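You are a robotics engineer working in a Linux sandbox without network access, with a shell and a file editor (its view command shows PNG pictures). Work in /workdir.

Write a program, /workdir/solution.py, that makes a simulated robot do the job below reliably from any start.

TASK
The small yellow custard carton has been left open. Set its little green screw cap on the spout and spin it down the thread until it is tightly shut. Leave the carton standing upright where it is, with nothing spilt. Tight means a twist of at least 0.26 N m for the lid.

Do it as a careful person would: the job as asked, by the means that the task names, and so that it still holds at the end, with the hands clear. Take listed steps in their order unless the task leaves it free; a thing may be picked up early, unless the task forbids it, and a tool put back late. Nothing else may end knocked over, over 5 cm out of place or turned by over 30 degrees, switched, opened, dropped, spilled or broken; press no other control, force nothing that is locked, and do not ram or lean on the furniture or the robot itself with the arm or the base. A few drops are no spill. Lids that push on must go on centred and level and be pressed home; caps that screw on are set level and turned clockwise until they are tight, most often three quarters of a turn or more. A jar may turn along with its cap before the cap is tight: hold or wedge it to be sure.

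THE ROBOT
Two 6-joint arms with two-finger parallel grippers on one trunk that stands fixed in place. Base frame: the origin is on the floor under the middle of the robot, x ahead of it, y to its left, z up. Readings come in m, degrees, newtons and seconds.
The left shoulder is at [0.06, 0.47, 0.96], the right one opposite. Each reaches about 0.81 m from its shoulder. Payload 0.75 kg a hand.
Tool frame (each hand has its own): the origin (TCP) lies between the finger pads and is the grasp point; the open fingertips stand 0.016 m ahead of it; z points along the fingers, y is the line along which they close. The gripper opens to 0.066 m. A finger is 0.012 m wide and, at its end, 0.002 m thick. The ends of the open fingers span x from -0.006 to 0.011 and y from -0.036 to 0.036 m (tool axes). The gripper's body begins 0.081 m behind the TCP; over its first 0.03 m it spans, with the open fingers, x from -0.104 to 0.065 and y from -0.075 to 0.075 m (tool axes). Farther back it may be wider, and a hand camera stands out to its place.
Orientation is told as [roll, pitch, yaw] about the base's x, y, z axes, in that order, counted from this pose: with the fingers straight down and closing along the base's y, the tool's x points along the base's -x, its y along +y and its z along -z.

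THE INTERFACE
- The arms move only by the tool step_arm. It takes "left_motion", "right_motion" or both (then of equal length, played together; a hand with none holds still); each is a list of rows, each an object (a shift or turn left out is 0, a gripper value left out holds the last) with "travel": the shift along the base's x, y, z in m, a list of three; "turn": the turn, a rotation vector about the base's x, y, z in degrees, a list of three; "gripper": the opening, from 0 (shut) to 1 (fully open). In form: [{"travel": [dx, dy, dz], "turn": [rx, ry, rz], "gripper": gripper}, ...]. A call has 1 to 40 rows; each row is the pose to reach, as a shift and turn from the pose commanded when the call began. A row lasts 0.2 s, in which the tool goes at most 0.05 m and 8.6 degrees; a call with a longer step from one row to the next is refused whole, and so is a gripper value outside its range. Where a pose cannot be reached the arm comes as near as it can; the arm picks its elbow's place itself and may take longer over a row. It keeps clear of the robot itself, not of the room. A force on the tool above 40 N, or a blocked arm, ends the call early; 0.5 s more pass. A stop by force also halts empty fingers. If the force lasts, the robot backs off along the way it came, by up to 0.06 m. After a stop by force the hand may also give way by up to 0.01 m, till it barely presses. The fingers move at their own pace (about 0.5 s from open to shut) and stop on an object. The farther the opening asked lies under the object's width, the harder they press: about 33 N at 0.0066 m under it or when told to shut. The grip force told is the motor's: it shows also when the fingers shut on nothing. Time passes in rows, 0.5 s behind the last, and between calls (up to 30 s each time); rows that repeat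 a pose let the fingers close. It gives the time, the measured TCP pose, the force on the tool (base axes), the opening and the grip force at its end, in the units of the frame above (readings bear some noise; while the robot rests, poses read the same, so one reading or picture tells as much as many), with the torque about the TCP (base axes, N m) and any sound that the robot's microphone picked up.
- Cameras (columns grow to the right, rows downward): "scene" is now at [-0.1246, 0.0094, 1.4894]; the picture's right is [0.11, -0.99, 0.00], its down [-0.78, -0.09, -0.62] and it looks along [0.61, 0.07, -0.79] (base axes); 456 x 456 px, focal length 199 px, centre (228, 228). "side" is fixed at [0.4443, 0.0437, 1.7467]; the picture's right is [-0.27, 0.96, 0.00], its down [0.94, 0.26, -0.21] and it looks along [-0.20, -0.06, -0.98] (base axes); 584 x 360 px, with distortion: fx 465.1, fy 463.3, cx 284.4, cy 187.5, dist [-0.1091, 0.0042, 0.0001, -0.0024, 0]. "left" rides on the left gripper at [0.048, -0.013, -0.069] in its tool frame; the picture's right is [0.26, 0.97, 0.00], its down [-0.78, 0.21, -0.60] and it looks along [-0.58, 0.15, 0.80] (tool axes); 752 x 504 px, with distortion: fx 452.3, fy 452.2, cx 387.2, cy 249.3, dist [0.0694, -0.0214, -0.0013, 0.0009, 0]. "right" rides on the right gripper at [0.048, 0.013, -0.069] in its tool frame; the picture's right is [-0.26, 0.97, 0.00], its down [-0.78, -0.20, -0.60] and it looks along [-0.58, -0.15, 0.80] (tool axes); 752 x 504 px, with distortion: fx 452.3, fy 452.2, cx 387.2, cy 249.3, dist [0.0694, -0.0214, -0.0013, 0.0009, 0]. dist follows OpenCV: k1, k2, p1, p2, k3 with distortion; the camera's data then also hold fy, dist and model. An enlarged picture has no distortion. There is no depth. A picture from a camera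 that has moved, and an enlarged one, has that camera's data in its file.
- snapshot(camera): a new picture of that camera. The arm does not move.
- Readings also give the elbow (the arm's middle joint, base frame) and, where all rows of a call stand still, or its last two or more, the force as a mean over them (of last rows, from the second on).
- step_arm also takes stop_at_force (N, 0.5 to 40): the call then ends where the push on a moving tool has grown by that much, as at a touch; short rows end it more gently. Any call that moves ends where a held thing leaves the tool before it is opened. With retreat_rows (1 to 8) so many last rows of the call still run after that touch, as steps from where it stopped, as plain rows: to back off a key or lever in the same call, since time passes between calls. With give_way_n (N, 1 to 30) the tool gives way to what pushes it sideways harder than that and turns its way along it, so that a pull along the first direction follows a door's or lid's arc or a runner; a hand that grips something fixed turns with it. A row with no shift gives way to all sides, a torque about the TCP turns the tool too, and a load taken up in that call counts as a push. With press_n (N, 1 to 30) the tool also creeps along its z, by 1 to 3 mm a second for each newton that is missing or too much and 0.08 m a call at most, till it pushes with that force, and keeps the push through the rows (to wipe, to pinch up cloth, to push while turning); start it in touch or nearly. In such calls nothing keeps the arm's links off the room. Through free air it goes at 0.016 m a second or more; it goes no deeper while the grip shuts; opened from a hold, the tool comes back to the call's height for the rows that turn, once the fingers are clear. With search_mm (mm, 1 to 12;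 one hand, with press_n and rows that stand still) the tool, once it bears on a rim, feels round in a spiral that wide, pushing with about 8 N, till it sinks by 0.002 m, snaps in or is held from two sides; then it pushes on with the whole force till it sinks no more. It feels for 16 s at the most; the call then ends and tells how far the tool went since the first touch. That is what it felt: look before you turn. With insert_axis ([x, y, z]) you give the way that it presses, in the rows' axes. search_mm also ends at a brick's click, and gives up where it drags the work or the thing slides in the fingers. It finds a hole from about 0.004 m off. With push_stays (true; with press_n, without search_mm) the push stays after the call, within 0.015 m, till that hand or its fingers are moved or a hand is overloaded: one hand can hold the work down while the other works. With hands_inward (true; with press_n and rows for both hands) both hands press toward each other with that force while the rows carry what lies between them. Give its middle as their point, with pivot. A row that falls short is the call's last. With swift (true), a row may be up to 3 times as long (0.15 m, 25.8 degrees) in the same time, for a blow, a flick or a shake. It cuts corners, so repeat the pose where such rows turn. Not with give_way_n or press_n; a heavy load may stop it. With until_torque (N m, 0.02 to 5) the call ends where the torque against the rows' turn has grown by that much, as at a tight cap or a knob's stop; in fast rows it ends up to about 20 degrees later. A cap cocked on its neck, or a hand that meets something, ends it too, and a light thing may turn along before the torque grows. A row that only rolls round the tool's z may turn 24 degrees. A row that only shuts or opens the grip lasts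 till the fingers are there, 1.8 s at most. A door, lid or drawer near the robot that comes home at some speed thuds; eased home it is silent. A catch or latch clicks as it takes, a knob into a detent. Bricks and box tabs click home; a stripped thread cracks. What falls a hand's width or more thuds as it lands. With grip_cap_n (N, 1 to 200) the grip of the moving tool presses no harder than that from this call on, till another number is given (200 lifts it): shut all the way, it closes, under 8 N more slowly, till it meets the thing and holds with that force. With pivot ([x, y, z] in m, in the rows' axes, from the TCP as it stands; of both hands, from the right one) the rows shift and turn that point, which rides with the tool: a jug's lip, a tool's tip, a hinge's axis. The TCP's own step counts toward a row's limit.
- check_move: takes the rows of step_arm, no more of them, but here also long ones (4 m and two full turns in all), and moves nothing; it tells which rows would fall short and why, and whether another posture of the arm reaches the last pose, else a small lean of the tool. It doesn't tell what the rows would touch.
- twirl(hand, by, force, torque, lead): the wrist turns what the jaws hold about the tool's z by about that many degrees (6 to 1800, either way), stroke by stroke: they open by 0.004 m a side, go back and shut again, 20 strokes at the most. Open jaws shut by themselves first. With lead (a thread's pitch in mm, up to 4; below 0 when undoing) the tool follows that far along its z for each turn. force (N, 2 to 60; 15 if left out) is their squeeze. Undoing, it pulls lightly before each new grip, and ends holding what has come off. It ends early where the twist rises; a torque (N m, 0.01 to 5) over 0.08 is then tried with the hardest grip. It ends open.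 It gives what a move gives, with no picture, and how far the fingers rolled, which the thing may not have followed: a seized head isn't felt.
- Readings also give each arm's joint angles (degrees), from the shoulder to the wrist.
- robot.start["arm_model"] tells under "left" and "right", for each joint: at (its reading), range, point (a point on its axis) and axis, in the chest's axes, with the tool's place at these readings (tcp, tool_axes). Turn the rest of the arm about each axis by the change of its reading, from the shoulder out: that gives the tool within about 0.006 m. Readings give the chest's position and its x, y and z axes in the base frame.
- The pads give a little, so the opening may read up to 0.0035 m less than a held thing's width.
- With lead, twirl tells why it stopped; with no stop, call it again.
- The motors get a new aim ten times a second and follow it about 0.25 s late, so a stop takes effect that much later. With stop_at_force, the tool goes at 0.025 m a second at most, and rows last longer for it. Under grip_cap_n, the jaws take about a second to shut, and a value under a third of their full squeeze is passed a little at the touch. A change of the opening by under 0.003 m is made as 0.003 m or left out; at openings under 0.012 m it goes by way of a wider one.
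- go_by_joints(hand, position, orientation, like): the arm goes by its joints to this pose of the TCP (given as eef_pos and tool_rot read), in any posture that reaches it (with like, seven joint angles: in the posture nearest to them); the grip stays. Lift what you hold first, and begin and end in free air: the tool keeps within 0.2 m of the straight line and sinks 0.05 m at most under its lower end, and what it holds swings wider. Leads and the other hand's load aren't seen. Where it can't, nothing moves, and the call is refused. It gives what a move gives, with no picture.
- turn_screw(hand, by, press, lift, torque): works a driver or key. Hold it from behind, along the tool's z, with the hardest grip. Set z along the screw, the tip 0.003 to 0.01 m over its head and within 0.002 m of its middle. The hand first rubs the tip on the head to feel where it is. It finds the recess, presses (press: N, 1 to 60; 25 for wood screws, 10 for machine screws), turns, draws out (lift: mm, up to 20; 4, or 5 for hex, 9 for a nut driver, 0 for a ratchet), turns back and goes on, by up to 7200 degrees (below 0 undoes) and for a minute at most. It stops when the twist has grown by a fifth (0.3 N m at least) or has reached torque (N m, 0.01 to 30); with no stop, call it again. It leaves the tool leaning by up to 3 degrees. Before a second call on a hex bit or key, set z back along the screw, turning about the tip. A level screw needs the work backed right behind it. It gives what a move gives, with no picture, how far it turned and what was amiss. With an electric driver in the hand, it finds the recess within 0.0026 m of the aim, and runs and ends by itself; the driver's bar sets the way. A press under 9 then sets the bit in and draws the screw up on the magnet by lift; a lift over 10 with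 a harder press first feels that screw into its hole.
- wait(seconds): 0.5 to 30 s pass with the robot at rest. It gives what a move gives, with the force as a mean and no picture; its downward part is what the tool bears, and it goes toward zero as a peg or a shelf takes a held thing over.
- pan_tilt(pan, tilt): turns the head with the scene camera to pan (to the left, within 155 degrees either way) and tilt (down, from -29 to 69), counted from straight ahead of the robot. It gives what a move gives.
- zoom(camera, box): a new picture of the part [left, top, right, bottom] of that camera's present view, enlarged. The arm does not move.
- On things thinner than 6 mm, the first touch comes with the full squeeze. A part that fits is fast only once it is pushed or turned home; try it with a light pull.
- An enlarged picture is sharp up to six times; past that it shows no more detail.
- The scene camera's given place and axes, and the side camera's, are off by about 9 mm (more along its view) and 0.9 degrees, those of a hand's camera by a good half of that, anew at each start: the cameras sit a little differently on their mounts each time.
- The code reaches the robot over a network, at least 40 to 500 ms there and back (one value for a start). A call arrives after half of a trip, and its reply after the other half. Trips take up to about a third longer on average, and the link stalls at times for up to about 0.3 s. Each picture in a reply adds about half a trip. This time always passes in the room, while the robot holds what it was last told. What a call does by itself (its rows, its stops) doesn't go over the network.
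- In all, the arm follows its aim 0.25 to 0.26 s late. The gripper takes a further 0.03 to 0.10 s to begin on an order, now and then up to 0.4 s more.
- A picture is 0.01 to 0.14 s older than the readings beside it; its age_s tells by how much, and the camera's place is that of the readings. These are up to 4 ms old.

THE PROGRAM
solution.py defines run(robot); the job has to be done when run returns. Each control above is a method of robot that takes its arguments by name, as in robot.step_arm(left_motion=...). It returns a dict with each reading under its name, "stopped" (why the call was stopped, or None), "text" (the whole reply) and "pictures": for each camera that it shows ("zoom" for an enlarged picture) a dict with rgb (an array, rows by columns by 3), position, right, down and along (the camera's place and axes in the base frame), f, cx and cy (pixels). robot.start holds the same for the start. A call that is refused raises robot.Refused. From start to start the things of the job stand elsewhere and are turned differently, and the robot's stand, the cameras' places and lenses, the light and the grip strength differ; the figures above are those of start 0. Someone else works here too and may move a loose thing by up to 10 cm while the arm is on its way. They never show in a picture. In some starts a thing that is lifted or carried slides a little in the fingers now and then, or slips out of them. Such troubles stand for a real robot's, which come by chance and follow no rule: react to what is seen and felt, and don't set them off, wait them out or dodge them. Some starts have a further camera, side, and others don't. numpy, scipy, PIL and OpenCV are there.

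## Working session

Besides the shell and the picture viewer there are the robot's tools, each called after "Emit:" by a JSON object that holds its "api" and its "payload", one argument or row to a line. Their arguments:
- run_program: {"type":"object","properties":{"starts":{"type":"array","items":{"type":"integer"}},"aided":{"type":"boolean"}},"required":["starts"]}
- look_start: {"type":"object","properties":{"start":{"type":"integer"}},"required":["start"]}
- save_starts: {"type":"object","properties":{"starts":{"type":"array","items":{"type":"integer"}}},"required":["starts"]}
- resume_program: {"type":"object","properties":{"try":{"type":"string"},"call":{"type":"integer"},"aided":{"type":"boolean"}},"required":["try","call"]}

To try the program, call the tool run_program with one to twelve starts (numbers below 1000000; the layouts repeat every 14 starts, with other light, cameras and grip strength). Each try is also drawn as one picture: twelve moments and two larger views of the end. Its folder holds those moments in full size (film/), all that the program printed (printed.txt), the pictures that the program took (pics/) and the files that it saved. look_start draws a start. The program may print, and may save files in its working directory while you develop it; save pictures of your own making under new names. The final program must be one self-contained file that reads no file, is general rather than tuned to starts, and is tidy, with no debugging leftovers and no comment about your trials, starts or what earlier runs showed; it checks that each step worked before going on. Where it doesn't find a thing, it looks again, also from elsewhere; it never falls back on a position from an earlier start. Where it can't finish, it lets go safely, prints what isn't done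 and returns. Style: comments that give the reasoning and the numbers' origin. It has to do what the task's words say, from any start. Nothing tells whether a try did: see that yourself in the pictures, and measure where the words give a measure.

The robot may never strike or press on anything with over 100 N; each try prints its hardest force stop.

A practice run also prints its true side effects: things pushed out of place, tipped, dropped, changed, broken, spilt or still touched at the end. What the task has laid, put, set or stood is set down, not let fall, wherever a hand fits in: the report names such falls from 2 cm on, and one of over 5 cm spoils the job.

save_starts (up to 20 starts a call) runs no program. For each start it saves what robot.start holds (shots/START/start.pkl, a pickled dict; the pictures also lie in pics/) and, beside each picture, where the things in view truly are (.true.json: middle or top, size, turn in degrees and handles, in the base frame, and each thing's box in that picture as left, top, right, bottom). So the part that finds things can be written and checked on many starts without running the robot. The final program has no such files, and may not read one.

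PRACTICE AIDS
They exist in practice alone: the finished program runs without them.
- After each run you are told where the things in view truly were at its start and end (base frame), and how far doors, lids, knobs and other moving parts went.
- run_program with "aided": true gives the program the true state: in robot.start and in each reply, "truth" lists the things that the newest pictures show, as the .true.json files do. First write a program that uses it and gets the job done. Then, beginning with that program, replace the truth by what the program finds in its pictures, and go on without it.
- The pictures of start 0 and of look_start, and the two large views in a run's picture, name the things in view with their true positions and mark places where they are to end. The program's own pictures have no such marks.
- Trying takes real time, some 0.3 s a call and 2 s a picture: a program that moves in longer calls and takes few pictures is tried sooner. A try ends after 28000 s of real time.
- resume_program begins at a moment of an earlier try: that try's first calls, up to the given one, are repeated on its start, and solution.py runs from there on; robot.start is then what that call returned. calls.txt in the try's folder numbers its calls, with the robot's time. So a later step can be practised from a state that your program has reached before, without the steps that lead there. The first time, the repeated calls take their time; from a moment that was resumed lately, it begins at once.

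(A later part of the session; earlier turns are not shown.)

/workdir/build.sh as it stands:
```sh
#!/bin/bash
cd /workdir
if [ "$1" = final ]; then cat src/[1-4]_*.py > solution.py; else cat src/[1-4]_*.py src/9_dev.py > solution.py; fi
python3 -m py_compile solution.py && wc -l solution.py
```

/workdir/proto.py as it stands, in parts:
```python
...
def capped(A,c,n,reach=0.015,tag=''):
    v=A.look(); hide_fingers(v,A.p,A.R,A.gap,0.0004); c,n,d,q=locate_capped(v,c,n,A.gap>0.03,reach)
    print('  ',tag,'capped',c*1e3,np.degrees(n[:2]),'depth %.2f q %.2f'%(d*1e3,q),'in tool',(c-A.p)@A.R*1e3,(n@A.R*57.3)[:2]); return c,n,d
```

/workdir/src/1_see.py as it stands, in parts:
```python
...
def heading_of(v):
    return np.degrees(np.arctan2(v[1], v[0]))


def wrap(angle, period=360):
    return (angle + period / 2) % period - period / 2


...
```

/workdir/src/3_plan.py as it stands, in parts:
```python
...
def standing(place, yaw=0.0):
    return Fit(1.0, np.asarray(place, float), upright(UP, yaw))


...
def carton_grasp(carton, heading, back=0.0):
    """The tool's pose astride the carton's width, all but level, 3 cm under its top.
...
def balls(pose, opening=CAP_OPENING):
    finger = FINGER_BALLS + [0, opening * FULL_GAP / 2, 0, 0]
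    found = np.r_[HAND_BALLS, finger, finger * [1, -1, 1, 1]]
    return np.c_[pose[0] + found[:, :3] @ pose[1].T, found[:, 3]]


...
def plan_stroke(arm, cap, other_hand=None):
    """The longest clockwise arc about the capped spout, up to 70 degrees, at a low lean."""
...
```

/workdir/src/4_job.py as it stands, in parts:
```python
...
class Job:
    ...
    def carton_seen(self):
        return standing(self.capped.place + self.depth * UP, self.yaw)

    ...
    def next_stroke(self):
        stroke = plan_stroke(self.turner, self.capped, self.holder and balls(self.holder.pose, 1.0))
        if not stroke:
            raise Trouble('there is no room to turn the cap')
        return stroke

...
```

```bash
cd /workdir; python3 sumry.py 024; grep -n "==\|>>>" runs/024_start9/trace.txt | cut -c1-100 | head -50; grep "locate_capped" runs/024_start9/trace.txt | cut -c1-140 | sed -n 1,40p
```

```text
024_start14 calls 217 turned 266.0 carton moved 5 (max 9) yaw 1 tilt 2 strokes 8 minq [[0.88, 0.92], [0.62, 0.8], [0.47, 0.5], [0.78, 0.82]] grip 33.4 []
024_start9 calls 348 turned 270.0 carton moved 3 (max 9) yaw 2 tilt 1 strokes 7 minq [[0.8, 0.88], [0.72, 0.75], [0.49, 0.5], [0.64, 0.64]] grip 26.6 [('103', 'there is no room to turn the cap.'), ('137', 'there is no room to turn the cap.'), ('167', 'there is no room to turn the cap.'), ('196', 'there is no room to turn the cap.')]
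3:4 == survey
5:6 == pick left Grasp(room=0.03, heading=np.float64(-70.11687372943305), lean=45)
16:17 == seat_cap
37:36 >>> The cap sits 4.6 mm deep on the spout.
38:36 == turn_cap 14.0 -56.0 55
69:64 == turn_cap 12.0 -58.0 45
96:87 == hold_carton 83.0
113:103 >>> Trouble: there is no room to turn the cap.
114:103 == survey
128:117 == hold_carton 81.0
145:137 >>> Trouble: there is no room to turn the cap.
146:137 == survey
160:151 == hold_carton 81.0
177:167 >>> Trouble: there is no room to turn the cap.
178:167 == survey
192:181 == hold_carton 81.0
209:196 >>> Trouble: there is no room to turn the cap.
210:196 == survey
224:210 == hold_carton 84.0
241:229 == turn_cap 8.0 -37.0 35
265:248 >>> The cap is 6.6 mm deep.
266:248 == turn_cap 8.0 -62.0 35
290:270 >>> The cap is 7.3 mm deep.
291:270 == turn_cap -2.0 -72.0 35
315:288 >>> The cap is 7.6 mm deep and stands a twist of 0.35 N m.
316:288 == turn_cap -22.0 -62.0 35
338:308 >>> The cap is 7.6 mm deep and stands a twist of 0.35 N m.
339:308 == put_back
344:312 == turn_cap -2.0 13.0 45
373:347 >>> The carton is tightly shut.
32     locate_capped q0.69 [ 548.8  109.4 1024.5] [-3.6 -3.2]  depth 4.5 lid [ 544  113 1024] y158 t0 cus [544 113 957] y-82 t0
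36     locate_capped q0.58 [ 549.   110.2 1025.4] [-3.6 -3.2]  depth 4.6 lid [ 544  113 1024] y158 t0 cus [544 113 956] y-82 t0
38     locate_capped q0.60 [ 548.   108.3 1020. ] [-2.7 -3.1]  depth 4.5 lid [ 544  113 1024] y158 t0 cus [544 113 956] y-82 t0
40     locate_capped q0.56 [ 542.2  106.4 1013. ] [-0.5 -3.6]  depth 5.0 lid [ 544  113 1024] y158 t0 cus [544 113 956] y-82 t0
42     locate_capped q0.61 [ 537.8  103.1 1007.5] [-0.4 -3.4]  depth 4.5 lid [ 544  113 1024] y158 t0 cus [544 113 956] y-82 t0
44     locate_capped q0.63 [ 544.   104.4 1015.1] [-1.7 -3.2]  depth 4.4 lid [ 544  113 1024] y158 t0 cus [544 113 956] y-82 t0
47     locate_capped q0.63 [ 547.7  105.1 1025.5] [-3.6 -2.7]  depth 4.4 lid [ 544  113 1024] y158 t0 cus [544 113 956] y-82 t0
50     locate_capped q0.60 [ 548.2  107.  1031.2] [-4.5 -2.7]  depth 4.4 lid [ 544  113 1024] y158 t0 cus [544 113 956] y-82 t0
64     locate_capped q0.49 [ 536.2  103.9 1006.8] [-1.3 -2.5]  depth 6.0 lid [ 543  113 1023] y91 t0 cus [543 113 956] y-83 t0
66     locate_capped q0.63 [ 540.4  107.  1007.5] [-0.9 -3.7]  depth 5.2 lid [ 543  113 1023] y91 t0 cus [543 113 956] y-83 t0
68     locate_capped q0.69 [ 544.6  107.7 1014. ] [-2.  -3.6]  depth 5.3 lid [ 543  113 1023] y91 t0 cus [543 113 956] y-83 t0
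71     locate_capped q0.58 [ 547.3  108.8 1021.8] [-3.3 -3.4]  depth 5.4 lid [ 543  113 1023] y91 t0 cus [543 113 956] y-83 t0
74     locate_capped q0.58 [ 547.7  109.9 1027.2] [-4.2 -3. ]  depth 5.4 lid [ 543  113 1023] y91 t0 cus [543 113 956] y-83 t0
87     locate_capped q0.62 [ 537.9  108.6 1006.2] [-0.7 -3.4]  depth 6.0 lid [ 540  114 1023] y22 t0 cus [540 114 956] y-91 t0
89     locate_capped q0.64 [ 537.9  108.2 1006.2] [-0.8 -3.4]  depth 6.0 lid [ 540  114 1023] y22 t0 cus [540 114 956] y-91 t0
103     locate_capped q0.70 [ 536.9  108.4 1006.9] [-1.1 -3.7]  depth 6.0 lid [ 539  114 1023] y22 t0 cus [540 114 957] y-91 t0
117     locate_capped q0.51 [ 535.1  103.4 1008.5] [-1.7 -2. ]  depth 6.7 lid [ 540  114 1023] y22 t0 cus [540 114 956] y-91 t0
119     locate_capped q0.65 [ 537.6  107.7 1006.9] [-0.8 -3.3]  depth 6.0 lid [ 540  114 1023] y22 t0 cus [540 114 956] y-91 t0
137     locate_capped q0.64 [ 537.5  107.6 1006.1] [-0.6 -3.8]  depth 6.0 lid [ 541  114 1023] y22 t0 cus [540 114 957] y-91 t0
151     locate_capped q0.50 [ 535.6  104.3 1008.6] [-1.7 -2.2]  depth 6.7 lid [ 540  114 1023] y22 t0 cus [540 114 956] y-91 t0
153     locate_capped q0.63 [ 537.7  107.9 1006.6] [-0.8 -3.3]  depth 6.0 lid [ 540  114 1023] y22 t0 cus [540 114 956] y-91 t0
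167     locate_capped q0.68 [ 537.5  107.5 1006.1] [-0.5 -3.7]  depth 6.0 lid [ 540  114 1023] y22 t0 cus [540 114 957] y-91 t0
181     locate_capped q0.52 [ 535.7  102.8 1008.6] [-0.9 -2.9]  depth 6.0 lid [ 540  114 1023] y22 t0 cus [540 114 956] y-91 t0
183     locate_capped q0.69 [ 538.2  108.5 1006.8] [-0.9 -3.4]  depth 6.0 lid [ 540  114 1023] y22 t0 cus [540 114 956] y-91 t0
196     locate_capped q0.64 [ 536.5  108.  1006.5] [-1.  -3.7]  depth 6.0 lid [ 539  114 1023] y21 t0 cus [540 114 957] y-92 t0
210     locate_capped q0.51 [ 534.9  103.  1008.8] [-1.8 -1.9]  depth 6.7 lid [ 540  114 1023] y21 t0 cus [540 114 956] y-92 t0
212     locate_capped q0.68 [ 537.3  107.4 1006.7] [-0.9 -3.3]  depth 6.0 lid [ 540  114 1023] y21 t0 cus [540 114 956] y-92 t0
229     locate_capped q0.66 [ 535.   107.8 1006.3] [-1.4 -3.6]  depth 6.0 lid [ 538  114 1023] y20 t1 cus [539 114 957] y-93 t1
231     locate_capped q0.73 [ 541.4  111.7 1013.3] [-2.5 -3.6]  depth 6.1 lid [ 538  114 1023] y20 t1 cus [539 114 957] y-93 t1
234     locate_capped q0.69 [ 543.8  112.4 1018. ] [-3.5 -3.4]  depth 6.1 lid [ 538  114 1023] y20 t1 cus [539 114 957] y-93 t1
237     locate_capped q0.80 [ 544.2  113.2 1022.7] [-4.  -3.3]  depth 6.2 lid [ 539  114 1023] y20 t0 cus [539 114 957] y-93 t0
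248     locate_capped q0.67 [ 541.   112.3 1011.3] [-2.2 -3.4]  depth 6.6 lid [ 538  114 1022] y-24 t0 cus [539 114 957] y-93 t0
250     locate_capped q0.64 [ 538.4  112.2 1007. ] [-0.9 -4.3]  depth 6.7 lid [ 538  114 1022] y-24 t0 cus [539 114 957] y-93 t0
252     locate_capped q0.66 [ 541.6  112.1 1011.8] [-2.1 -3.5]  depth 6.6 lid [ 538  114 1022] y-24 t0 cus [539 114 957] y-93 t0
254     locate_capped q0.77 [ 543.4  112.3 1017.5] [-3.  -3.4]  depth 6.7 lid [ 538  114 1022] y-24 t0 cus [539 114 957] y-93 t0
257     locate_capped q0.74 [ 543.7  113.4 1022.1] [-3.7 -3.2]  depth 6.7 lid [ 539  114 1022] y-24 t0 cus [539 114 957] y-93 t0
270     locate_capped q0.72 [ 537.9  113.6 1005.9] [-0.7 -3.7]  depth 7.3 lid [ 538  115 1021] y-93 t0 cus [538 115 957] y-93 t0
272     locate_capped q0.59 [ 537.1  113.8 1004.7] [-0.1 -4.6]  depth 7.4 lid [ 538  115 1021] y-93 t0 cus [538 115 957] y-93 t0
274     locate_capped q0.75 [ 539.4  113.1 1008.4] [-1.1 -3.8]  depth 7.3 lid [ 538  115 1021] y-93 t0 cus [538 115 957] y-93 t0
276     locate_capped q0.77 [ 542.1  113.1 1014.3] [-2.1 -3.6]  depth 7.3 lid [ 538  115 1021] y-93 t0 cus [538 115 956] y-93 t0
```

```bash
cd /workdir; python3 - <<'E'
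p='src/4_job.py'; s=open(p).read()
def rep(a,b):
    global s
    assert s.count(a)==1,(s.count(a),a); s=s.replace(a,b)
rep('''        stroke = plan_stroke(self.turner, self.capped, self.holder and balls(self.holder.pose, 1.0))
''','''        other_hand = None
        if self.holder:  # the carton tells better than that arm's readings where its hand is
            heading = heading_of(self.holder.axes[:, 2])
            heading += wrap(self.yaw - heading, 180)
            other_hand = balls(carton_grasp(self.carton_seen(), heading), 1.0)
        stroke = plan_stroke(self.turner, standing(self.capped.place), other_hand)
''')
open(p,'w').write(s)
E
./build.sh
```

```text
1375 solution.py
```

Emit:
{"api": "run_program", "payload": {
  "starts": [15,16,17,18,19,20,21,23,24,25,26,27],
  "aided": true
}}

```text
start 15: the program ran to its end; ended at 332 s after 192 calls; force stops 0; side effects: none; picture: runs/025_start15/film.png
truly, at the start (base frame, m): custard carton middle [0.527, -0.032, 0.956], turned 173.0 degrees; lid middle [0.46, -0.05, 0.895], turned 90.0 degrees; mug middle [0.659, 0.063, 1.294], turned -122.0 degrees; mug middle [0.66, 0.231, 1.294], turned -129.0 degrees
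truly, at the end (base frame, m): custard carton middle [0.532, -0.036, 0.956], turned 174.0 degrees; fruit bowl middle [0.6, 0.5, 0.932], turned 90.0 degrees; mug middle [0.663, 0.395, 1.294], turned -120.0 degrees; mug middle [0.66, 0.231, 1.294], turned -129.0 degrees
truly, parts that move: dresser top drawer slides from 0 (shut) to 300 (open) mm: 0 at the start, 0 to 0 on the way, 0 at the end; dresser third drawer slides from 0 (shut) to 300 (open) mm: 0 at the start, 0 to 0 on the way, 0 at the end
The cap sits 4.6 mm deep on the spout.
The cap is 6.4 mm deep.
The cap is 6.8 mm deep.
The cap is 7.1 mm deep.
The cap is 7.5 mm deep and stands a twist of 0.35 N m.
The cap is 7.5 mm deep and stands a twist of 0.35 N m.
The carton is tightly shut.

start 16: the program ran to its end; ended at 205 s after 145 calls; force stops 0; side effects: none; picture: runs/025_start16/film.png
truly, at the start (base frame, m): custard carton middle [0.439, 0.1, 0.956], turned 89.0 degrees; lid middle [0.41, -0.05, 0.895], turned 90.0 degrees; mug middle [0.61, 0.231, 1.294], turned -129.0 degrees; mug middle [0.609, 0.063, 1.294], turned -122.0 degrees; soup bowl middle [0.664, -0.107, 1.281], turned -89.0 degrees; mug middle [0.613, 0.395, 1.294], turned -120.0 degrees; apple middle [0.66, -0.1, 0.923], turned -170.0 degrees; apple middle [0.66, 0.1, 0.92], turned 90.0 degrees; apple middle [0.66, 0.0, 0.92], turned 140.0 degrees; apple middle [0.66, -0.2, 0.92], turned -120.0 degrees
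truly, at the end (base frame, m): custard carton middle [0.437, 0.103, 0.956], turned 90.0 degrees; fruit bowl middle [0.55, 0.5, 0.932], turned 90.0 degrees; mug middle [0.613, 0.395, 1.294], turned -120.0 degrees; lid middle [0.437, 0.103, 1.021], turned 154.0 degrees; mug middle [0.61, 0.231, 1.294], turned -129.0 degrees; soup bowl middle [0.668, -0.308, 1.281], turned -90.0 degrees; dresser top drawer middle [0.482, -0.292, 0.739], slid to 0.0 (shut 0.0, open 0.3)
truly, parts that move: dresser top drawer slides from 0 (shut) to 300 (open) mm: 0 at the start, 0 to 0 on the way, 0 at the end; dresser third drawer slides from 0 (shut) to 300 (open) mm: 0 at the start, 0 to 0 on the way, 0 at the end
The cap sits 4.6 mm deep on the spout.
The cap is 5.4 mm deep.
The cap is 6.5 mm deep.
The cap is 7.0 mm deep.
The cap is 7.4 mm deep and stands a twist of 0.35 N m.
The cap is 7.4 mm deep and stands a twist of 0.35 N m.
The carton is tightly shut.

start 17: the program ran to its end; ended at 228 s after 163 calls; force stops 0; side effects: none; picture: runs/025_start17/film.png
truly, at the start (base frame, m): custard carton middle [0.453, 0.124, 0.956], turned -63.0 degrees; lid middle [0.41, -0.1, 0.895], turned 90.0 degrees; mug middle [0.61, 0.181, 1.294], turned -129.0 degrees; mug middle [0.609, 0.013, 1.294], turned -122.0 degrees; mug middle [0.613, 0.345, 1.294], turned -120.0 degrees; fruit bowl middle [0.55, 0.45, 0.932], turned 90.0 degrees; soup bowl middle [0.664, -0.157, 1.281], turned -89.0 degrees; apple middle [0.66, 0.05, 0.92], turned 90.0 degrees; apple middle [0.66, -0.15, 0.923], turned -170.0 degrees; apple middle [0.66, -0.05, 0.92], turned 140.0 degrees
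truly, at the end (base frame, m): custard carton middle [0.444, 0.121, 0.956], turned -62.0 degrees; fruit bowl middle [0.55, 0.45, 0.932], turned 90.0 degrees; lid middle [0.444, 0.121, 1.021], turned -156.0 degrees; mug middle [0.613, 0.345, 1.294], turned -120.0 degrees; soup bowl middle [0.668, -0.358, 1.281], turned -90.0 degrees; mug middle [0.61, 0.181, 1.294], turned -129.0 degrees; dresser top drawer middle [0.482, -0.342, 0.739], slid to 0.0 (shut 0.0, open 0.3); cake plate middle [0.681, 0.572, 1.26], turned -81.0 degrees; cake plate middle [0.681, 0.572, 1.269], turned -58.0 degrees; cake plate middle [0.681, 0.572, 1.279], turned -35.0 degrees; apple middle [0.66, -0.25, 0.92], turned -120.0 degrees; cake plate middle [0.681, 0.572, 1.288], turned -12.0 degrees; cake plate middle [0.681, 0.572, 1.297], turned 11.0 degrees
truly, parts that move: dresser top drawer slides from 0 (shut) to 300 (open) mm: 0 at the start, 0 to 0 on the way, 0 at the end; dresser third drawer slides from 0 (shut) to 300 (open) mm: 0 at the start, 0 to 0 on the way, 0 at the end
The cap sits 4.6 mm deep on the spout.
The cap is 6.1 mm deep.
The cap is 6.8 mm deep.
The cap is 7.5 mm deep and stands a twist of 0.35 N m.
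The cap is 7.5 mm deep and stands a twist of 0.35 N m.
The carton is tightly shut.

start 18: the program ran to its end; ended at 228 s after 142 calls; force stops 0; side effects: none; picture: runs/025_start18/film.png
truly, at the start (base frame, m): custard carton middle [0.473, 0.087, 0.956], turned -82.0 degrees; lid middle [0.41, -0.05, 0.895], turned 90.0 degrees; fruit bowl middle [0.55, 0.5, 0.932], turned 90.0 degrees; mug middle [0.609, 0.063, 1.294], turned -122.0 degrees; soup bowl middle [0.664, -0.107, 1.281], turned -89.0 degrees; apple middle [0.66, -0.1, 0.923], turned -170.0 degrees
truly, at the end (base frame, m): custard carton middle [0.469, 0.09, 0.956], turned -83.0 degrees; fruit bowl middle [0.55, 0.5, 0.932], turned 90.0 degrees; mug middle [0.613, 0.395, 1.294], turned -120.0 degrees; lid middle [0.469, 0.09, 1.021], turned -179.0 degrees; mug middle [0.61, 0.231, 1.294], turned -129.0 degrees; soup bowl middle [0.668, -0.308, 1.281], turned -90.0 degrees; dresser top drawer middle [0.482, -0.292, 0.739], slid to 0.0 (shut 0.0, open 0.3)
truly, parts that move: dresser top drawer slides from 0 (shut) to 300 (open) mm: 0 at the start, 0 to 0 on the way, 0 at the end; dresser third drawer slides from 0 (shut) to 300 (open) mm: 0 at the start, 0 to 0 on the way, 0 at the end
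The cap sits 4.9 mm deep on the spout.
The cap is 5.5 mm deep.
The cap is 6.3 mm deep.
The cap is 7.0 mm deep.
The cap is 7.4 mm deep and stands a twist of 0.35 N m.
The cap is 7.5 mm deep and stands a twist of 0.35 N m.
The carton is tightly shut.

start 19: the program ran to its end; ended at 291 s after 211 calls; force stops 0; side effects: none; picture: runs/025_start19/film.png
truly, at the start (base frame, m): custard carton middle [0.437, 0.167, 0.956], turned 127.0 degrees; mug middle [0.61, 0.181, 1.294], turned -129.0 degrees; mug middle [0.613, 0.345, 1.294], turned -120.0 degrees; fruit bowl middle [0.55, 0.45, 0.932], turned 90.0 degrees; soup bowl middle [0.668, -0.358, 1.281], turned -90.0 degrees; mug middle [0.609, 0.013, 1.294], turned -122.0 degrees; lid middle [0.41, -0.1, 0.895], turned 90.0 degrees; mug middle [0.727, 0.349, 1.294], turned -126.0 degrees; mug middle [0.731, 0.178, 1.294], turned -127.0 degrees; apple middle [0.66, 0.05, 0.92], turned 90.0 degrees
truly, at the end (base frame, m): custard carton middle [0.428, 0.168, 0.956], turned 126.0 degrees; lid middle [0.428, 0.168, 1.021], turned -156.0 degrees; fruit bowl middle [0.55, 0.45, 0.932], turned 90.0 degrees; mug middle [0.613, 0.345, 1.294], turned -120.0 degrees; soup bowl middle [0.668, -0.358, 1.281], turned -90.0 degrees; dresser top drawer middle [0.482, -0.342, 0.739], slid to 0.0 (shut 0.0, open 0.3); mug middle [0.61, 0.181, 1.294], turned -129.0 degrees; cake plate middle [0.681, 0.572, 1.26], turned -81.0 degrees; cake plate middle [0.681, 0.572, 1.269], turned -58.0 degrees; cake plate middle [0.681, 0.572, 1.279], turned -35.0 degrees; apple middle [0.66, -0.25, 0.92], turned -120.0 degrees; cake plate middle [0.681, 0.572, 1.288], turned -12.0 degrees; cake plate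 middle [0.681, 0.572, 1.297], turned 11.0 degrees
truly, parts that move: dresser top drawer slides from 0 (shut) to 300 (open) mm: 0 at the start, 0 to 0 on the way, 0 at the end; dresser third drawer slides from 0 (shut) to 300 (open) mm: 0 at the start, 0 to 0 on the way, 0 at the end
The cap sits 5.3 mm deep on the spout.
The cap is 7.4 mm deep.
The cap is 7.6 mm deep.
The cap is 7.5 mm deep and stands a twist of 0.35 N m.
The cap is 7.6 mm deep and stands a twist of 0.35 N m.
The carton is tightly shut.

start 20: the program ran to its end; ended at 257 s after 187 calls; force stops 0; side effects: none; picture: runs/025_start20/film.png
truly, at the start (base frame, m): custard carton middle [0.485, 0.07, 0.956], turned -48.0 degrees; lid middle [0.41, -0.05, 0.895], turned 90.0 degrees; fruit bowl middle [0.55, 0.5, 0.932], turned 90.0 degrees; mug middle [0.609, 0.063, 1.294], turned -122.0 degrees; soup bowl middle [0.664, -0.107, 1.281], turned -89.0 degrees; apple middle [0.66, -0.1, 0.923], turned -170.0 degrees; apple middle [0.66, 0.0, 0.92], turned 140.0 degrees
truly, at the end (base frame, m): custard carton middle [0.473, 0.078, 0.956], turned -48.0 degrees; fruit bowl middle [0.55, 0.5, 0.932], turned 90.0 degrees; mug middle [0.613, 0.395, 1.294], turned -120.0 degrees; mug middle [0.61, 0.231, 1.294], turned -129.0 degrees; lid middle [0.473, 0.078, 1.021], turned -160.0 degrees; soup bowl middle [0.668, -0.308, 1.281], turned -90.0 degrees; dresser top drawer middle [0.482, -0.292, 0.739], slid to 0.0 (shut 0.0, open 0.3)
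truly, parts that move: dresser top drawer slides from 0 (shut) to 300 (open) mm: 0 at the start, 0 to 0 on the way, 0 at the end; dresser third drawer slides from 0 (shut) to 300 (open) mm: 0 at the start, 0 to 0 on the way, 0 at the end
The cap sits 4.9 mm deep on the spout.
The cap is 6.6 mm deep.
The cap is 7.3 mm deep.
The cap is 7.5 mm deep and stands a twist of 0.35 N m.
The cap is 7.6 mm deep and stands a twist of 0.35 N m.
The carton is tightly shut.

start 21: the program ran to its end; ended at 379 s after 293 calls; force stops 0; side effects: none; picture: runs/025_start21/film.png
truly, at the start (base frame, m): custard carton middle [0.393, 0.188, 0.956], turned -1.0 degrees; lid middle [0.41, 0.0, 0.895], turned 90.0 degrees; mug middle [0.609, 0.113, 1.294], turned -122.0 degrees; mug middle [0.61, 0.281, 1.294], turned -129.0 degrees; soup bowl middle [0.668, -0.258, 1.281], turned -90.0 degrees; apple middle [0.66, 0.15, 0.92], turned 90.0 degrees; mug middle [0.613, 0.445, 1.294], turned -120.0 degrees
truly, at the end (base frame, m): custard carton middle [0.388, 0.189, 0.956], turned 2.0 degrees; lid middle [0.388, 0.189, 1.021], turned -158.0 degrees; fruit bowl middle [0.55, 0.55, 0.932], turned 90.0 degrees; mug middle [0.613, 0.445, 1.294], turned -120.0 degrees; mug middle [0.61, 0.281, 1.294], turned -129.0 degrees; soup bowl middle [0.668, -0.258, 1.281], turned -90.0 degrees
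truly, parts that move: dresser top drawer slides from 0 (shut) to 300 (open) mm: 0 at the start, 0 to 0 on the way, 0 at the end; dresser third drawer slides from 0 (shut) to 300 (open) mm: 0 at the start, 0 to 0 on the way, 0 at the end
The cap sits 4.7 mm deep on the spout.
The cap is 7.5 mm deep and stands a twist of 0.35 N m.
The cap is 7.6 mm deep and stands a twist of 0.35 N m.
Trouble: the fingers do not get hold of the cap.
The carton is tightly shut.

start 23: the program ran to its end; ended at 304 s after 206 calls; force stops 0; side effects: none; picture: runs/025_start23/film.png
truly, at the start (base frame, m): custard carton middle [0.544, 0.113, 0.956], turned -82.0 degrees; lid middle [0.41, 0.05, 0.895], turned 90.0 degrees; mug middle [0.609, 0.163, 1.294], turned -122.0 degrees; mug middle [0.61, 0.332, 1.294], turned -129.0 degrees; soup bowl middle [0.664, -0.007, 1.281], turned -89.0 degrees; apple middle [0.66, -0.1, 0.92], turned -120.0 degrees; soup bowl middle [0.668, -0.208, 1.281], turned -90.0 degrees; apple middle [0.66, 0.0, 0.923], turned -170.0 degrees; apple middle [0.66, 0.2, 0.92], turned 90.0 degrees; apple middle [0.66, 0.1, 0.92], turned 140.0 degrees
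truly, at the end (base frame, m): custard carton middle [0.539, 0.112, 0.956], turned -80.0 degrees; mug middle [0.61, 0.332, 1.294], turned -129.0 degrees; mug middle [0.613, 0.495, 1.294], turned -120.0 degrees; fruit bowl middle [0.55, 0.6, 0.932], turned 90.0 degrees; lid middle [0.539, 0.112, 1.021], turned -147.0 degrees; mug middle [0.609, 0.163, 1.294], turned -122.0 degrees
truly, parts that move: dresser top drawer slides from 0 (shut) to 300 (open) mm: 0 at the start, 0 to 0 on the way, 0 at the end; dresser third drawer slides from 0 (shut) to 300 (open) mm: 0 at the start, 0 to 0 on the way, 0 at the end
The cap sits 4.6 mm deep on the spout.
The cap is 6.1 mm deep.
The cap is 6.8 mm deep.
The cap is 7.5 mm deep.
The cap is 7.6 mm deep and stands a twist of 0.35 N m.
The cap is 7.5 mm deep and stands a twist of 0.35 N m.
The carton is tightly shut.

start 24: the program ran to its end; ended at 611 s after 373 calls; force stops 0; side effects: none; picture: runs/025_start24/film.png
truly, at the start (base frame, m): custard carton middle [0.448, 0.122, 0.956], turned 57.0 degrees; lid middle [0.46, 0.0, 0.895], turned 90.0 degrees; mug middle [0.659, 0.113, 1.294], turned -122.0 degrees; mug middle [0.66, 0.281, 1.294], turned -129.0 degrees
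truly, at the end (base frame, m): custard carton middle [0.446, 0.123, 0.956], turned 57.0 degrees; lid middle [0.446, 0.123, 1.021], turned 169.0 degrees; fruit bowl middle [0.6, 0.55, 0.932], turned 90.0 degrees; mug middle [0.663, 0.445, 1.294], turned -120.0 degrees; mug middle [0.66, 0.281, 1.294], turned -129.0 degrees
truly, parts that move: dresser top drawer slides from 0 (shut) to 300 (open) mm: 0 at the start, 0 to 0 on the way, 0 at the end; dresser third drawer slides from 0 (shut) to 300 (open) mm: 0 at the start, 0 to 0 on the way, 0 at the end
The cap sits 4.7 mm deep on the spout.
The cap is 5.5 mm deep.
The cap is 6.4 mm deep.
The cap is 7.0 mm deep.
The cap is 7.4 mm deep and stands a twist of 0.35 N m.
The cap is 7.5 mm deep.
The cap is 7.6 mm deep and stands a twist of 0.35 N m.
The cap is 7.6 mm deep.
The cap is 7.5 mm deep and stands a twist of 0.35 N m.
The cap is 7.5 mm deep.
The cap is 7.6 mm deep and stands a twist of 0.35 N m.
The cap is 7.5 mm deep.
The cap is 7.6 mm deep and stands a twist of 0.35 N m.
Trouble: the cap does not get tight.
The cap is 7.6 mm deep and stands a twist of 0.35 N m.
The cap is 7.5 mm deep and stands a twist of 0.35 N m.
The carton is tightly shut.

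start 25: the program ran to its end; ended at 316 s after 247 calls; force stops 0; side effects: none; picture: runs/025_start25/film.png
truly, at the start (base frame, m): custard carton middle [0.408, 0.185, 0.956], turned -4.0 degrees; mug middle [0.61, 0.281, 1.294], turned -129.0 degrees; mug middle [0.609, 0.113, 1.294], turned -122.0 degrees; lid middle [0.41, 0.0, 0.895], turned 90.0 degrees; mug middle [0.613, 0.445, 1.294], turned -120.0 degrees; fruit bowl middle [0.55, 0.55, 0.932], turned 90.0 degrees; apple middle [0.66, 0.15, 0.92], turned 90.0 degrees; soup bowl middle [0.668, -0.258, 1.281], turned -90.0 degrees
truly, at the end (base frame, m): custard carton middle [0.41, 0.18, 0.956], turned -1.0 degrees; lid middle [0.41, 0.18, 1.021], turned -160.0 degrees; fruit bowl middle [0.55, 0.55, 0.932], turned 90.0 degrees; mug middle [0.613, 0.445, 1.294], turned -120.0 degrees; mug middle [0.61, 0.281, 1.294], turned -129.0 degrees; soup bowl middle [0.668, -0.258, 1.281], turned -90.0 degrees
truly, parts that move: dresser top drawer slides from 0 (shut) to 300 (open) mm: 0 at the start, 0 to 0 on the way, 0 at the end; dresser third drawer slides from 0 (shut) to 300 (open) mm: 0 at the start, 0 to 0 on the way, 0 at the end
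The cap sits 4.6 mm deep on the spout.
The cap is 7.5 mm deep and stands a twist of 0.35 N m.
The cap is 7.6 mm deep and stands a twist of 0.35 N m.
The carton is tightly shut.

start 26: the program ran to its end; ended at 251 s after 170 calls; force stops 0; side effects: none; picture: runs/025_start26/film.png
truly, at the start (base frame, m): custard carton middle [0.405, 0.054, 0.956], turned -16.0 degrees; lid middle [0.41, -0.05, 0.895], turned 90.0 degrees; mug middle [0.609, 0.063, 1.294], turned -122.0 degrees; mug middle [0.61, 0.231, 1.294], turned -129.0 degrees; soup bowl middle [0.664, -0.107, 1.281], turned -89.0 degrees
truly, at the end (base frame, m): custard carton middle [0.406, 0.053, 0.956], turned -9.0 degrees; fruit bowl middle [0.55, 0.5, 0.932], turned 90.0 degrees; mug middle [0.613, 0.395, 1.294], turned -120.0 degrees; lid middle [0.406, 0.053, 1.021], turned -152.0 degrees; mug middle [0.61, 0.231, 1.294], turned -129.0 degrees; soup bowl middle [0.668, -0.308, 1.281], turned -90.0 degrees; dresser top drawer middle [0.482, -0.292, 0.739], slid to 0.0 (shut 0.0, open 0.3)
truly, parts that move: dresser top drawer slides from 0 (shut) to 300 (open) mm: 0 at the start, 0 to 0 on the way, 0 at the end; dresser third drawer slides from 0 (shut) to 300 (open) mm: 0 at the start, 0 to 0 on the way, 0 at the end
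The cap sits 4.7 mm deep on the spout.
The cap is 5.4 mm deep.
The cap is 6.0 mm deep.
The cap is 6.6 mm deep.
The cap is 7.1 mm deep.
The cap is 7.5 mm deep and stands a twist of 0.35 N m.
The cap is 7.5 mm deep and stands a twist of 0.35 N m.
The carton is tightly shut.

start 27: the program ran to its end; ended at 531 s after 323 calls; force stops 4, the hardest at 40 N; side effects: none; picture: runs/025_start27/film.png
truly, at the start (base frame, m): custard carton middle [0.528, 0.161, 0.956], turned 40.0 degrees; lid middle [0.41, -0.1, 0.895], turned 90.0 degrees; mug middle [0.609, 0.013, 1.294], turned -122.0 degrees; soup bowl middle [0.664, -0.157, 1.281], turned -89.0 degrees; apple middle [0.66, -0.05, 0.92], turned 140.0 degrees; apple middle [0.66, -0.15, 0.923], turned -170.0 degrees; fruit bowl middle [0.55, 0.45, 0.932], turned 90.0 degrees
truly, at the end (base frame, m): custard carton middle [0.527, 0.165, 0.956], turned 41.0 degrees; fruit bowl middle [0.55, 0.45, 0.932], turned 90.0 degrees; lid middle [0.527, 0.165, 1.021], turned -152.0 degrees; mug middle [0.613, 0.345, 1.294], turned -120.0 degrees; soup bowl middle [0.668, -0.358, 1.281], turned -90.0 degrees; mug middle [0.61, 0.181, 1.294], turned -129.0 degrees; dresser top drawer middle [0.482, -0.342, 0.739], slid to 0.0 (shut 0.0, open 0.3); cake plate middle [0.681, 0.572, 1.26], turned -81.0 degrees; cake plate middle [0.681, 0.572, 1.269], turned -58.0 degrees; cake plate middle [0.681, 0.572, 1.279], turned -35.0 degrees; apple middle [0.66, -0.25, 0.92], turned -120.0 degrees; cake plate middle [0.681, 0.572, 1.288], turned -12.0 degrees; cake plate middle [0.681, 0.572, 1.297], turned 11.0 degrees
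truly, parts that move: dresser top drawer slides from 0 (shut) to 300 (open) mm: 0 at the start, 0 to 0 on the way, 0 at the end; dresser third drawer slides from 0 (shut) to 300 (open) mm: 0 at the start, 0 to 0 on the way, 0 at the end
The cap sits 4.6 mm deep on the spout.
The cap is 5.2 mm deep.
The cap is 6.0 mm deep.
The cap is 6.8 mm deep.
The cap is 7.5 mm deep.
The cap is 7.5 mm deep and stands a twist of 0.35 N m.
The cap is 7.5 mm deep.
The cap is 7.5 mm deep and stands a twist of 0.35 N m.
The cap is 7.6 mm deep.
The cap is 7.5 mm deep.
The cap is 7.5 mm deep and stands a twist of 0.35 N m.
The cap is 7.5 mm deep.
The cap is 7.5 mm deep.
Trouble: the cap does not get tight.
Trouble: the left arm was stopped: stopped in row 6 (left hand): the force on the tool passed its limit at 40 N (the readings are from after the stop); the commanded pose is now the measured one.
Trouble: the left arm was stopped: stopped in row 4 (left hand): the force on the tool passed its limit at 40 N (the readings are from after the stop); the commanded pose is now the measured one.
Trouble: the left arm was stopped: stopped in row 5 (left hand): the force on the tool passed its limit at 40 N (the readings are from after the stop); the commanded pose is now the measured one.
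Trouble: the left arm fell short of its goal.
Trouble: the left arm fell short of its goal.
Trouble: the left arm was stopped: stopped in row 6 (left hand): the force on the tool passed its limit at 40 N (the readings are from after the stop); the commanded pose is now the measured one.
Not done: things may not stand as they stood.
Not done: the cap is not known to be tight.
```

```bash
cd /workdir; python3 sumry.py 025 | cut -c1-330; grep -A200 "== hold_carton" runs/025_start27/trace.txt | grep -v "settle\|yaw [-0-9]*$\|cap_outline\| move " | cut -c1-170 | grep -B2 -A3 "follow" | sed -n 20,90p
```

```text
025_start15 calls 193 turned 266.0 carton moved 6 (max 8) yaw 1 tilt 2 strokes 8 minq [[0.79, 0.81], [0.13, 0.64], [0.42, 0.42], [0.69, 0.87]] grip 20.6 []
025_start16 calls 146 turned 270.0 carton moved 4 (max 4) yaw 1 tilt 1 strokes 5 minq [[0.75, 0.87], [0.71, 0.75], [0.5, 0.51], [0.63, 0.87]] grip 33.8 []
025_start17 calls 164 turned 264.0 carton moved 9 (max 9) yaw 1 tilt 2 strokes 6 minq [[0.9, 0.9], [0.75, 0.76], [0.43, 0.52], [0.57, 0.67]] grip 25.5 []
025_start18 calls 143 turned 262.0 carton moved 5 (max 5) yaw -1 tilt 1 strokes 5 minq [[0.78, 0.92], [0.76, 0.77], [0.57, 0.58], [0.81, 0.91]] grip 33.5 []
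025_start19 calls 212 turned 270.0 carton moved 9 (max 14) yaw -1 tilt 2 strokes 8 minq [[0.88, 0.88], [0.64, 0.68], [0.44, 0.45], [0.69, 0.86]] grip 21.7 []
025_start20 calls 188 turned 269.0 carton moved 14 (max 16) yaw 0 tilt 4 strokes 7 minq [[0.88, 0.89], [0.7, 0.71], [0.46, 0.51], [0.62, 0.78]] grip 32.3 []
025_start21 calls 294 turned 263.0 carton moved 5 (max 12) yaw 3 tilt 3 strokes 10 minq [[0.79, 0.88], [0.76, 0.79], [0.57, 0.57], [0.69, 0.72]] grip 28.4 [('256', 'the fingers do not get hold of the cap.')]
025_start23 calls 207 turned 270.0 carton moved 5 (max 9) yaw 2 tilt 1 strokes 7 minq [[0.9, 0.92], [0.75, 0.78], [0.46, 0.49], [0.76, 0.91]] grip 22.8 []
025_start24 calls 374 turned 269.0 carton moved 2 (max 9) yaw 0 tilt 2 strokes 15 minq [[0.71, 0.82], [0.73, 0.81], [0.46, 0.47], [0.72, 0.79]] grip 24.6 [('282', 'the cap does not get tight.')]
025_start25 calls 248 turned 267.0 carton moved 5 (max 9) yaw 3 tilt 2 strokes 9 minq [[0.71, 0.8], [0.77, 0.78], [0.04, 0.1], [0.73, 0.89]] grip 33.6 []
025_start26 calls 171 turned 265.0 carton moved 1 (max 4) yaw 7 tilt 2 strokes 6 minq [[0.17, 0.85], [0.77, 0.78], [0.5, 0.5], [0.76, 0.77]] grip 29.3 []
025_start27 calls 324 turned 269.0 carton moved 4 (max 4) yaw 1 tilt 1 strokes 12 minq [[0.78, 0.89], [0.71, 0.75], [0.45, 0.45], [0.75, 0.81]] grip 33.7 [('312', 'the cap does not get tight.'), ('313', 'the left arm was stopped: stopped in row 6 (left h'), ('314', 'the left arm was stopped: stopped in row 4 (left h'), ('315', '
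111   L follow [ 529.2  168.8 1032.5] [-95  54  -6] gap 26.1 eff [-0.5 -1.2 -2.8 -0.3  0.2] 0.06 lid [ 528  162 1022] y-86 t1 cus [528 163 957] y41 t1
112   L grip [ 529.9  169.5 1034.3] [-95  54  -6] gap 46.0 eff [-0.5 -0.2 -2.1 -0.1  0.4] 0.04 lid [ 528  163 1022] y-86 t0 cus [527 163 957] y41 t0
115     locate_capped q0.59 [ 525.3  162.  1015. ] [ 2.6 -1. ]  depth 6.8 lid [ 528  163 1022] y-86 t0 cus [527 163 957] y41 t0
115 >>> The cap is 6.8 mm deep.
--
123     locate_capped q0.64 [ 534.3  168.6 1008. ] [ 2.3 -1.4]  depth 6.7 lid [ 527  163 1022] y-85 t0 cus [527 163 957] y41 t0
129   L grip [ 527.3  170.2 1028.4] [-30  52   1] gap 26.1 eff [-0.6  1.3  2.1 -0.1 -0.5] -0.06 lid [ 527  163 1022] y-85 t0 cus [527 163 957] y41 t0
130   L follow [ 528.8  169.7 1034. ] [-94  56  -8] gap 26.1 eff [-0.6  7.2  1.7 -0.3  0.8] -0.23 lid [ 528  163 1021] y-151 t1 cus [527 163 957] y41 t1
131   L follow [ 528.9  169.4 1034.2] [-95  54  -7] gap 26.1 eff [-1.3 -2.1 -4.  -0.3  0.5] -0.16 lid [ 528  163 1022] y-151 t1 cus [528 163 957] y41 t1
132   L grip [ 531.   169.6 1038.6] [-97  54  -5] gap 46.0 eff [ 0.6 -0.4  1.2 -0.1 -0.4] -0.03 lid [ 528  163 1021] y-151 t0 cus [527 163 957] y41 t0
135     locate_capped q0.56 [ 525.5  162.7 1014.2] [ 2.4 -1.1]  depth 7.5 lid [ 527  163 1021] y-151 t0 cus [527 164 957] y41 t0
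135 >>> The cap is 7.5 mm deep.
--
143     locate_capped q0.50 [ 533.8  168.7 1007.2] [ 2.1 -1.6]  depth 7.5 lid [ 527  163 1021] y-151 t0 cus [527 164 957] y41 t0
147   L grip [ 527.8  170.7 1027.4] [-30  53   2] gap 26.1 eff [-0.3  0.8 -0.   0.1 -0.3] 0.12 lid [ 527  164 1021] y-150 t0 cus [527 164 957] y42 t0
148   L follow [ 525.1  168.4 1026.8] [-36  53   0] gap 26.1 eff [ 0.9  0.4  0.7 -0.1 -0.5] 0.02 STALL lid [ 527  164 1021] y-151 t0 cus [526 164 957] y42 t0
149   L follow [ 525.1  168.4 1026.8] [-36  53   0] gap 26.1 eff [-0.6 -0.6 -0.7  0.   0.3] 0.12 lid [ 527  164 1021] y-151 t0 cus [526 164 957] y42 t0
150   L grip [ 525.1  169.  1026.4] [-35  52   0] gap 46.0 eff [ 0.1 -0.4 -0.7 -0.   0.1] -0.02 lid [ 527  164 1021] y-151 t0 cus [526 164 957] y42 t0
153     locate_capped q0.49 [ 530.4  164.8 1006.2] [ 2.5 -0.8]  depth 7.5 lid [ 527  164 1021] y-151 t0 cus [526 164 957] y42 t0
153 >>> The cap is 7.5 mm deep and stands a twist of 0.35 N m.
--
163     locate_capped q0.54 [ 525.9  158.3 1011.4] [2.3 0.2]  depth 7.5 lid [ 527  164 1021] y-151 t0 cus [527 164 956] y42 t0
176   L grip [ 523.2  166.2 1031.9] [-60  54  -3] gap 26.1 eff [-0.9  0.1  0.9  0.1  0.5] 0.08 lid [ 527  164 1021] y-151 t0 cus [527 164 956] y42 t0
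177   L follow [ 527.8  170.8 1032.2] [-97  56  -7] gap 26.1 eff [-2.1  6.   1.2 -0.2  0.9] -0.27 lid [ 527  164 1021] y-152 t0 cus [527 164 957] y42 t0
178   L follow [ 528.1  170.5 1032. ] [-98  55  -6] gap 26.1 eff [-0.  -0.2 -2.2 -0.2  0.5] -0.26 lid [ 527  164 1021] y-152 t0 cus [527 164 957] y42 t0
179   L grip [ 528.4  169.6 1033.1] [-100   54   -4] gap 46.0 eff [ 0.2 -0.6 -1.9 -0.1  0.3] 0.02 lid [ 527  164 1021] y-151 t0 cus [527 164 957] y42 t0
182     locate_capped q0.57 [ 524.7  163.5 1014. ] [ 2.4 -1. ]  depth 7.5 lid [ 527  164 1021] y-151 t0 cus [527 164 957] y42 t0
182 >>> The cap is 7.5 mm deep.
--
190     locate_capped q0.63 [ 533.8  169.1 1007.2] [ 2.1 -1.3]  depth 7.5 lid [ 527  164 1021] y-151 t0 cus [527 164 957] y42 t0
196   L grip [ 527.1  170.9 1024.4] [-27  52  -2] gap 26.1 eff [-1.1 -0.2  0.1  0.2 -0.2] 0.10 lid [ 527  164 1021] y-151 t0 cus [527 164 957] y42 t0
197   L follow [ 526.   166.6 1024.2] [-33  52  -4] gap 26.1 eff [ 0.1  0.5  0.9 -0.  -0.4] -0.04 STALL lid [ 527  164 1021] y-151 t0 cus [527 164 957] y42 t0
198   L follow [ 526.   166.8 1024.2] [-33  52  -4] gap 26.1 eff [-0.2 -1.1 -2.  -0.2  0.4] -0.13 lid [ 527  164 1021] y-151 t0 cus [527 164 957] y42 t0
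199   L grip [ 525.9  167.  1023.6] [-34  52  -4] gap 46.0 eff [-0.1 -0.1 -0.9 -0.   0.4] -0.04 lid [ 527  164 1021] y-151 t0 cus [527 164 957] y42 t0
202     locate_capped q0.57 [ 529.8  163.4 1006.7] [ 2.6 -0.8]  depth 7.5 lid [ 527  164 1021] y-151 t0 cus [527 164 957] y42 t0
202 >>> The cap is 7.5 mm deep and stands a twist of 0.35 N m.
```

```bash
cd /workdir; tail -32 runs/025_start27/trace.txt | cut -c1-190; grep "== turn_cap\|== hold" runs/025_start27/trace.txt | tr '\n' ';'
```

```text
310   L move [ 531.4  169.7 1042.3] [-100   54   -4] err [ 0.8  0.1 -2.1]
311   L settle [ 531.2  187.6 1046.7] [-100   54   -5] err [-1.3  0.   2. ]
312     locate_capped q0.54 [ 525.2  164.5 1014.1] [ 2.3 -1. ]  depth 7.5 lid [ 527  165 1021] y-152 t0 cus [527 165 957] y41 t0
312     yaw 39
312 >>> The cap is 7.5 mm deep.
312 >>> Trouble: the cap does not get tight.
312 == survey
313   L move [ 538.2  215.5 1060.8] [-102   54   -5] err [ -4.4 -11.2 -14.9]
313 >>> Trouble: the left arm was stopped: stopped in row 6 (left hand): the force on the tool passed its limit at 40 N (the readings are from after the stop); the commanded pose is now the 
313 == survey
314   L move [ 540.5  219.8 1056.7] [-104   53   -6] err [-10.9 -33.8 -33.7]
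314 >>> Trouble: the left arm was stopped: stopped in row 4 (left hand): the force on the tool passed its limit at 40 N (the readings are from after the stop); the commanded pose is now the 
314 == survey
315   L move [ 544.   229.3 1053.5] [-104   53   -8] err [-11.3 -27.8 -33.1]
315 >>> Trouble: the left arm was stopped: stopped in row 5 (left hand): the force on the tool passed its limit at 40 N (the readings are from after the stop); the commanded pose is now the 
315 == survey
316   L move [ 550.9  251.1 1047.5] [-100   51  -13] err [ -9.5 -14.7 -35.9]
316 >>> Trouble: the left arm fell short of its goal.
316 == survey
317   L move [ 541.   293.  1062.8] [-101   49  -14] err [-27.9   6.5 -15.1]
317 >>> Trouble: the left arm fell short of its goal.
317 == put_back
317 == survey
318   L move [ 524.2  328.5 1064.8] [-102   48  -17] err [-35.7   1.9 -29.9]
318 >>> Trouble: the left arm was stopped: stopped in row 6 (left hand): the force on the tool passed its limit at 40 N (the readings are from after the stop); the commanded pose is now the 
319   L move [ 295.9  420.1 1132.8] [-21  24   2] err [-4.1  0.1 12.8]
320   R grip [ 524.7  139.6 1001.2] [ 9 86 31] gap 65.9 eff [-1.3  2.6 -0.3  0.1 -0.3] 0.07 lid [ 527  165 1021] y-152 t0 cus [527 165 956] y41 t0
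321   R move [ 476.4  105.1 1013.1] [26 87 15] err [-2.4  4.   8.5]
322   R move [ 416.1   54.9 1103.5] [12 87 29] err [0.4 1.8 6.5]
323   R go_by_joints [ 303.2 -420.  1117. ] [20 24  0] gap 65.9 eff [-0.4 -2.2  1.5  0.1  0.3] -0.01 lid [ 527  165 1021] y-152 t0 cus [527 165 956] y41 t0
323 >>> Not done: things may not stand as they stood.
323 >>> Not done: the cap is not known to be tight.
34 == hold_carton 40.0;54 == turn_cap -28.0 -98.0 55;75 == turn_cap -28.0 -98.0 55;96 == turn_cap -28.0 -98.0 55;115 == turn_cap -28.0 -98.0 55;135 == turn_cap -28.0 -98.0 55;153 == turn_cap -63.0 -103.0 55;182 == turn_cap -28.0 -98.0 55;202 == turn_cap -63.0 -103.0 55;226 == turn_cap -28.0 -98.0 55;247 == turn_cap -28.0 -98.0 55;269 == turn_cap -59.0 -99.0 55;289 == turn_cap -33.0 -103.0 55;
```

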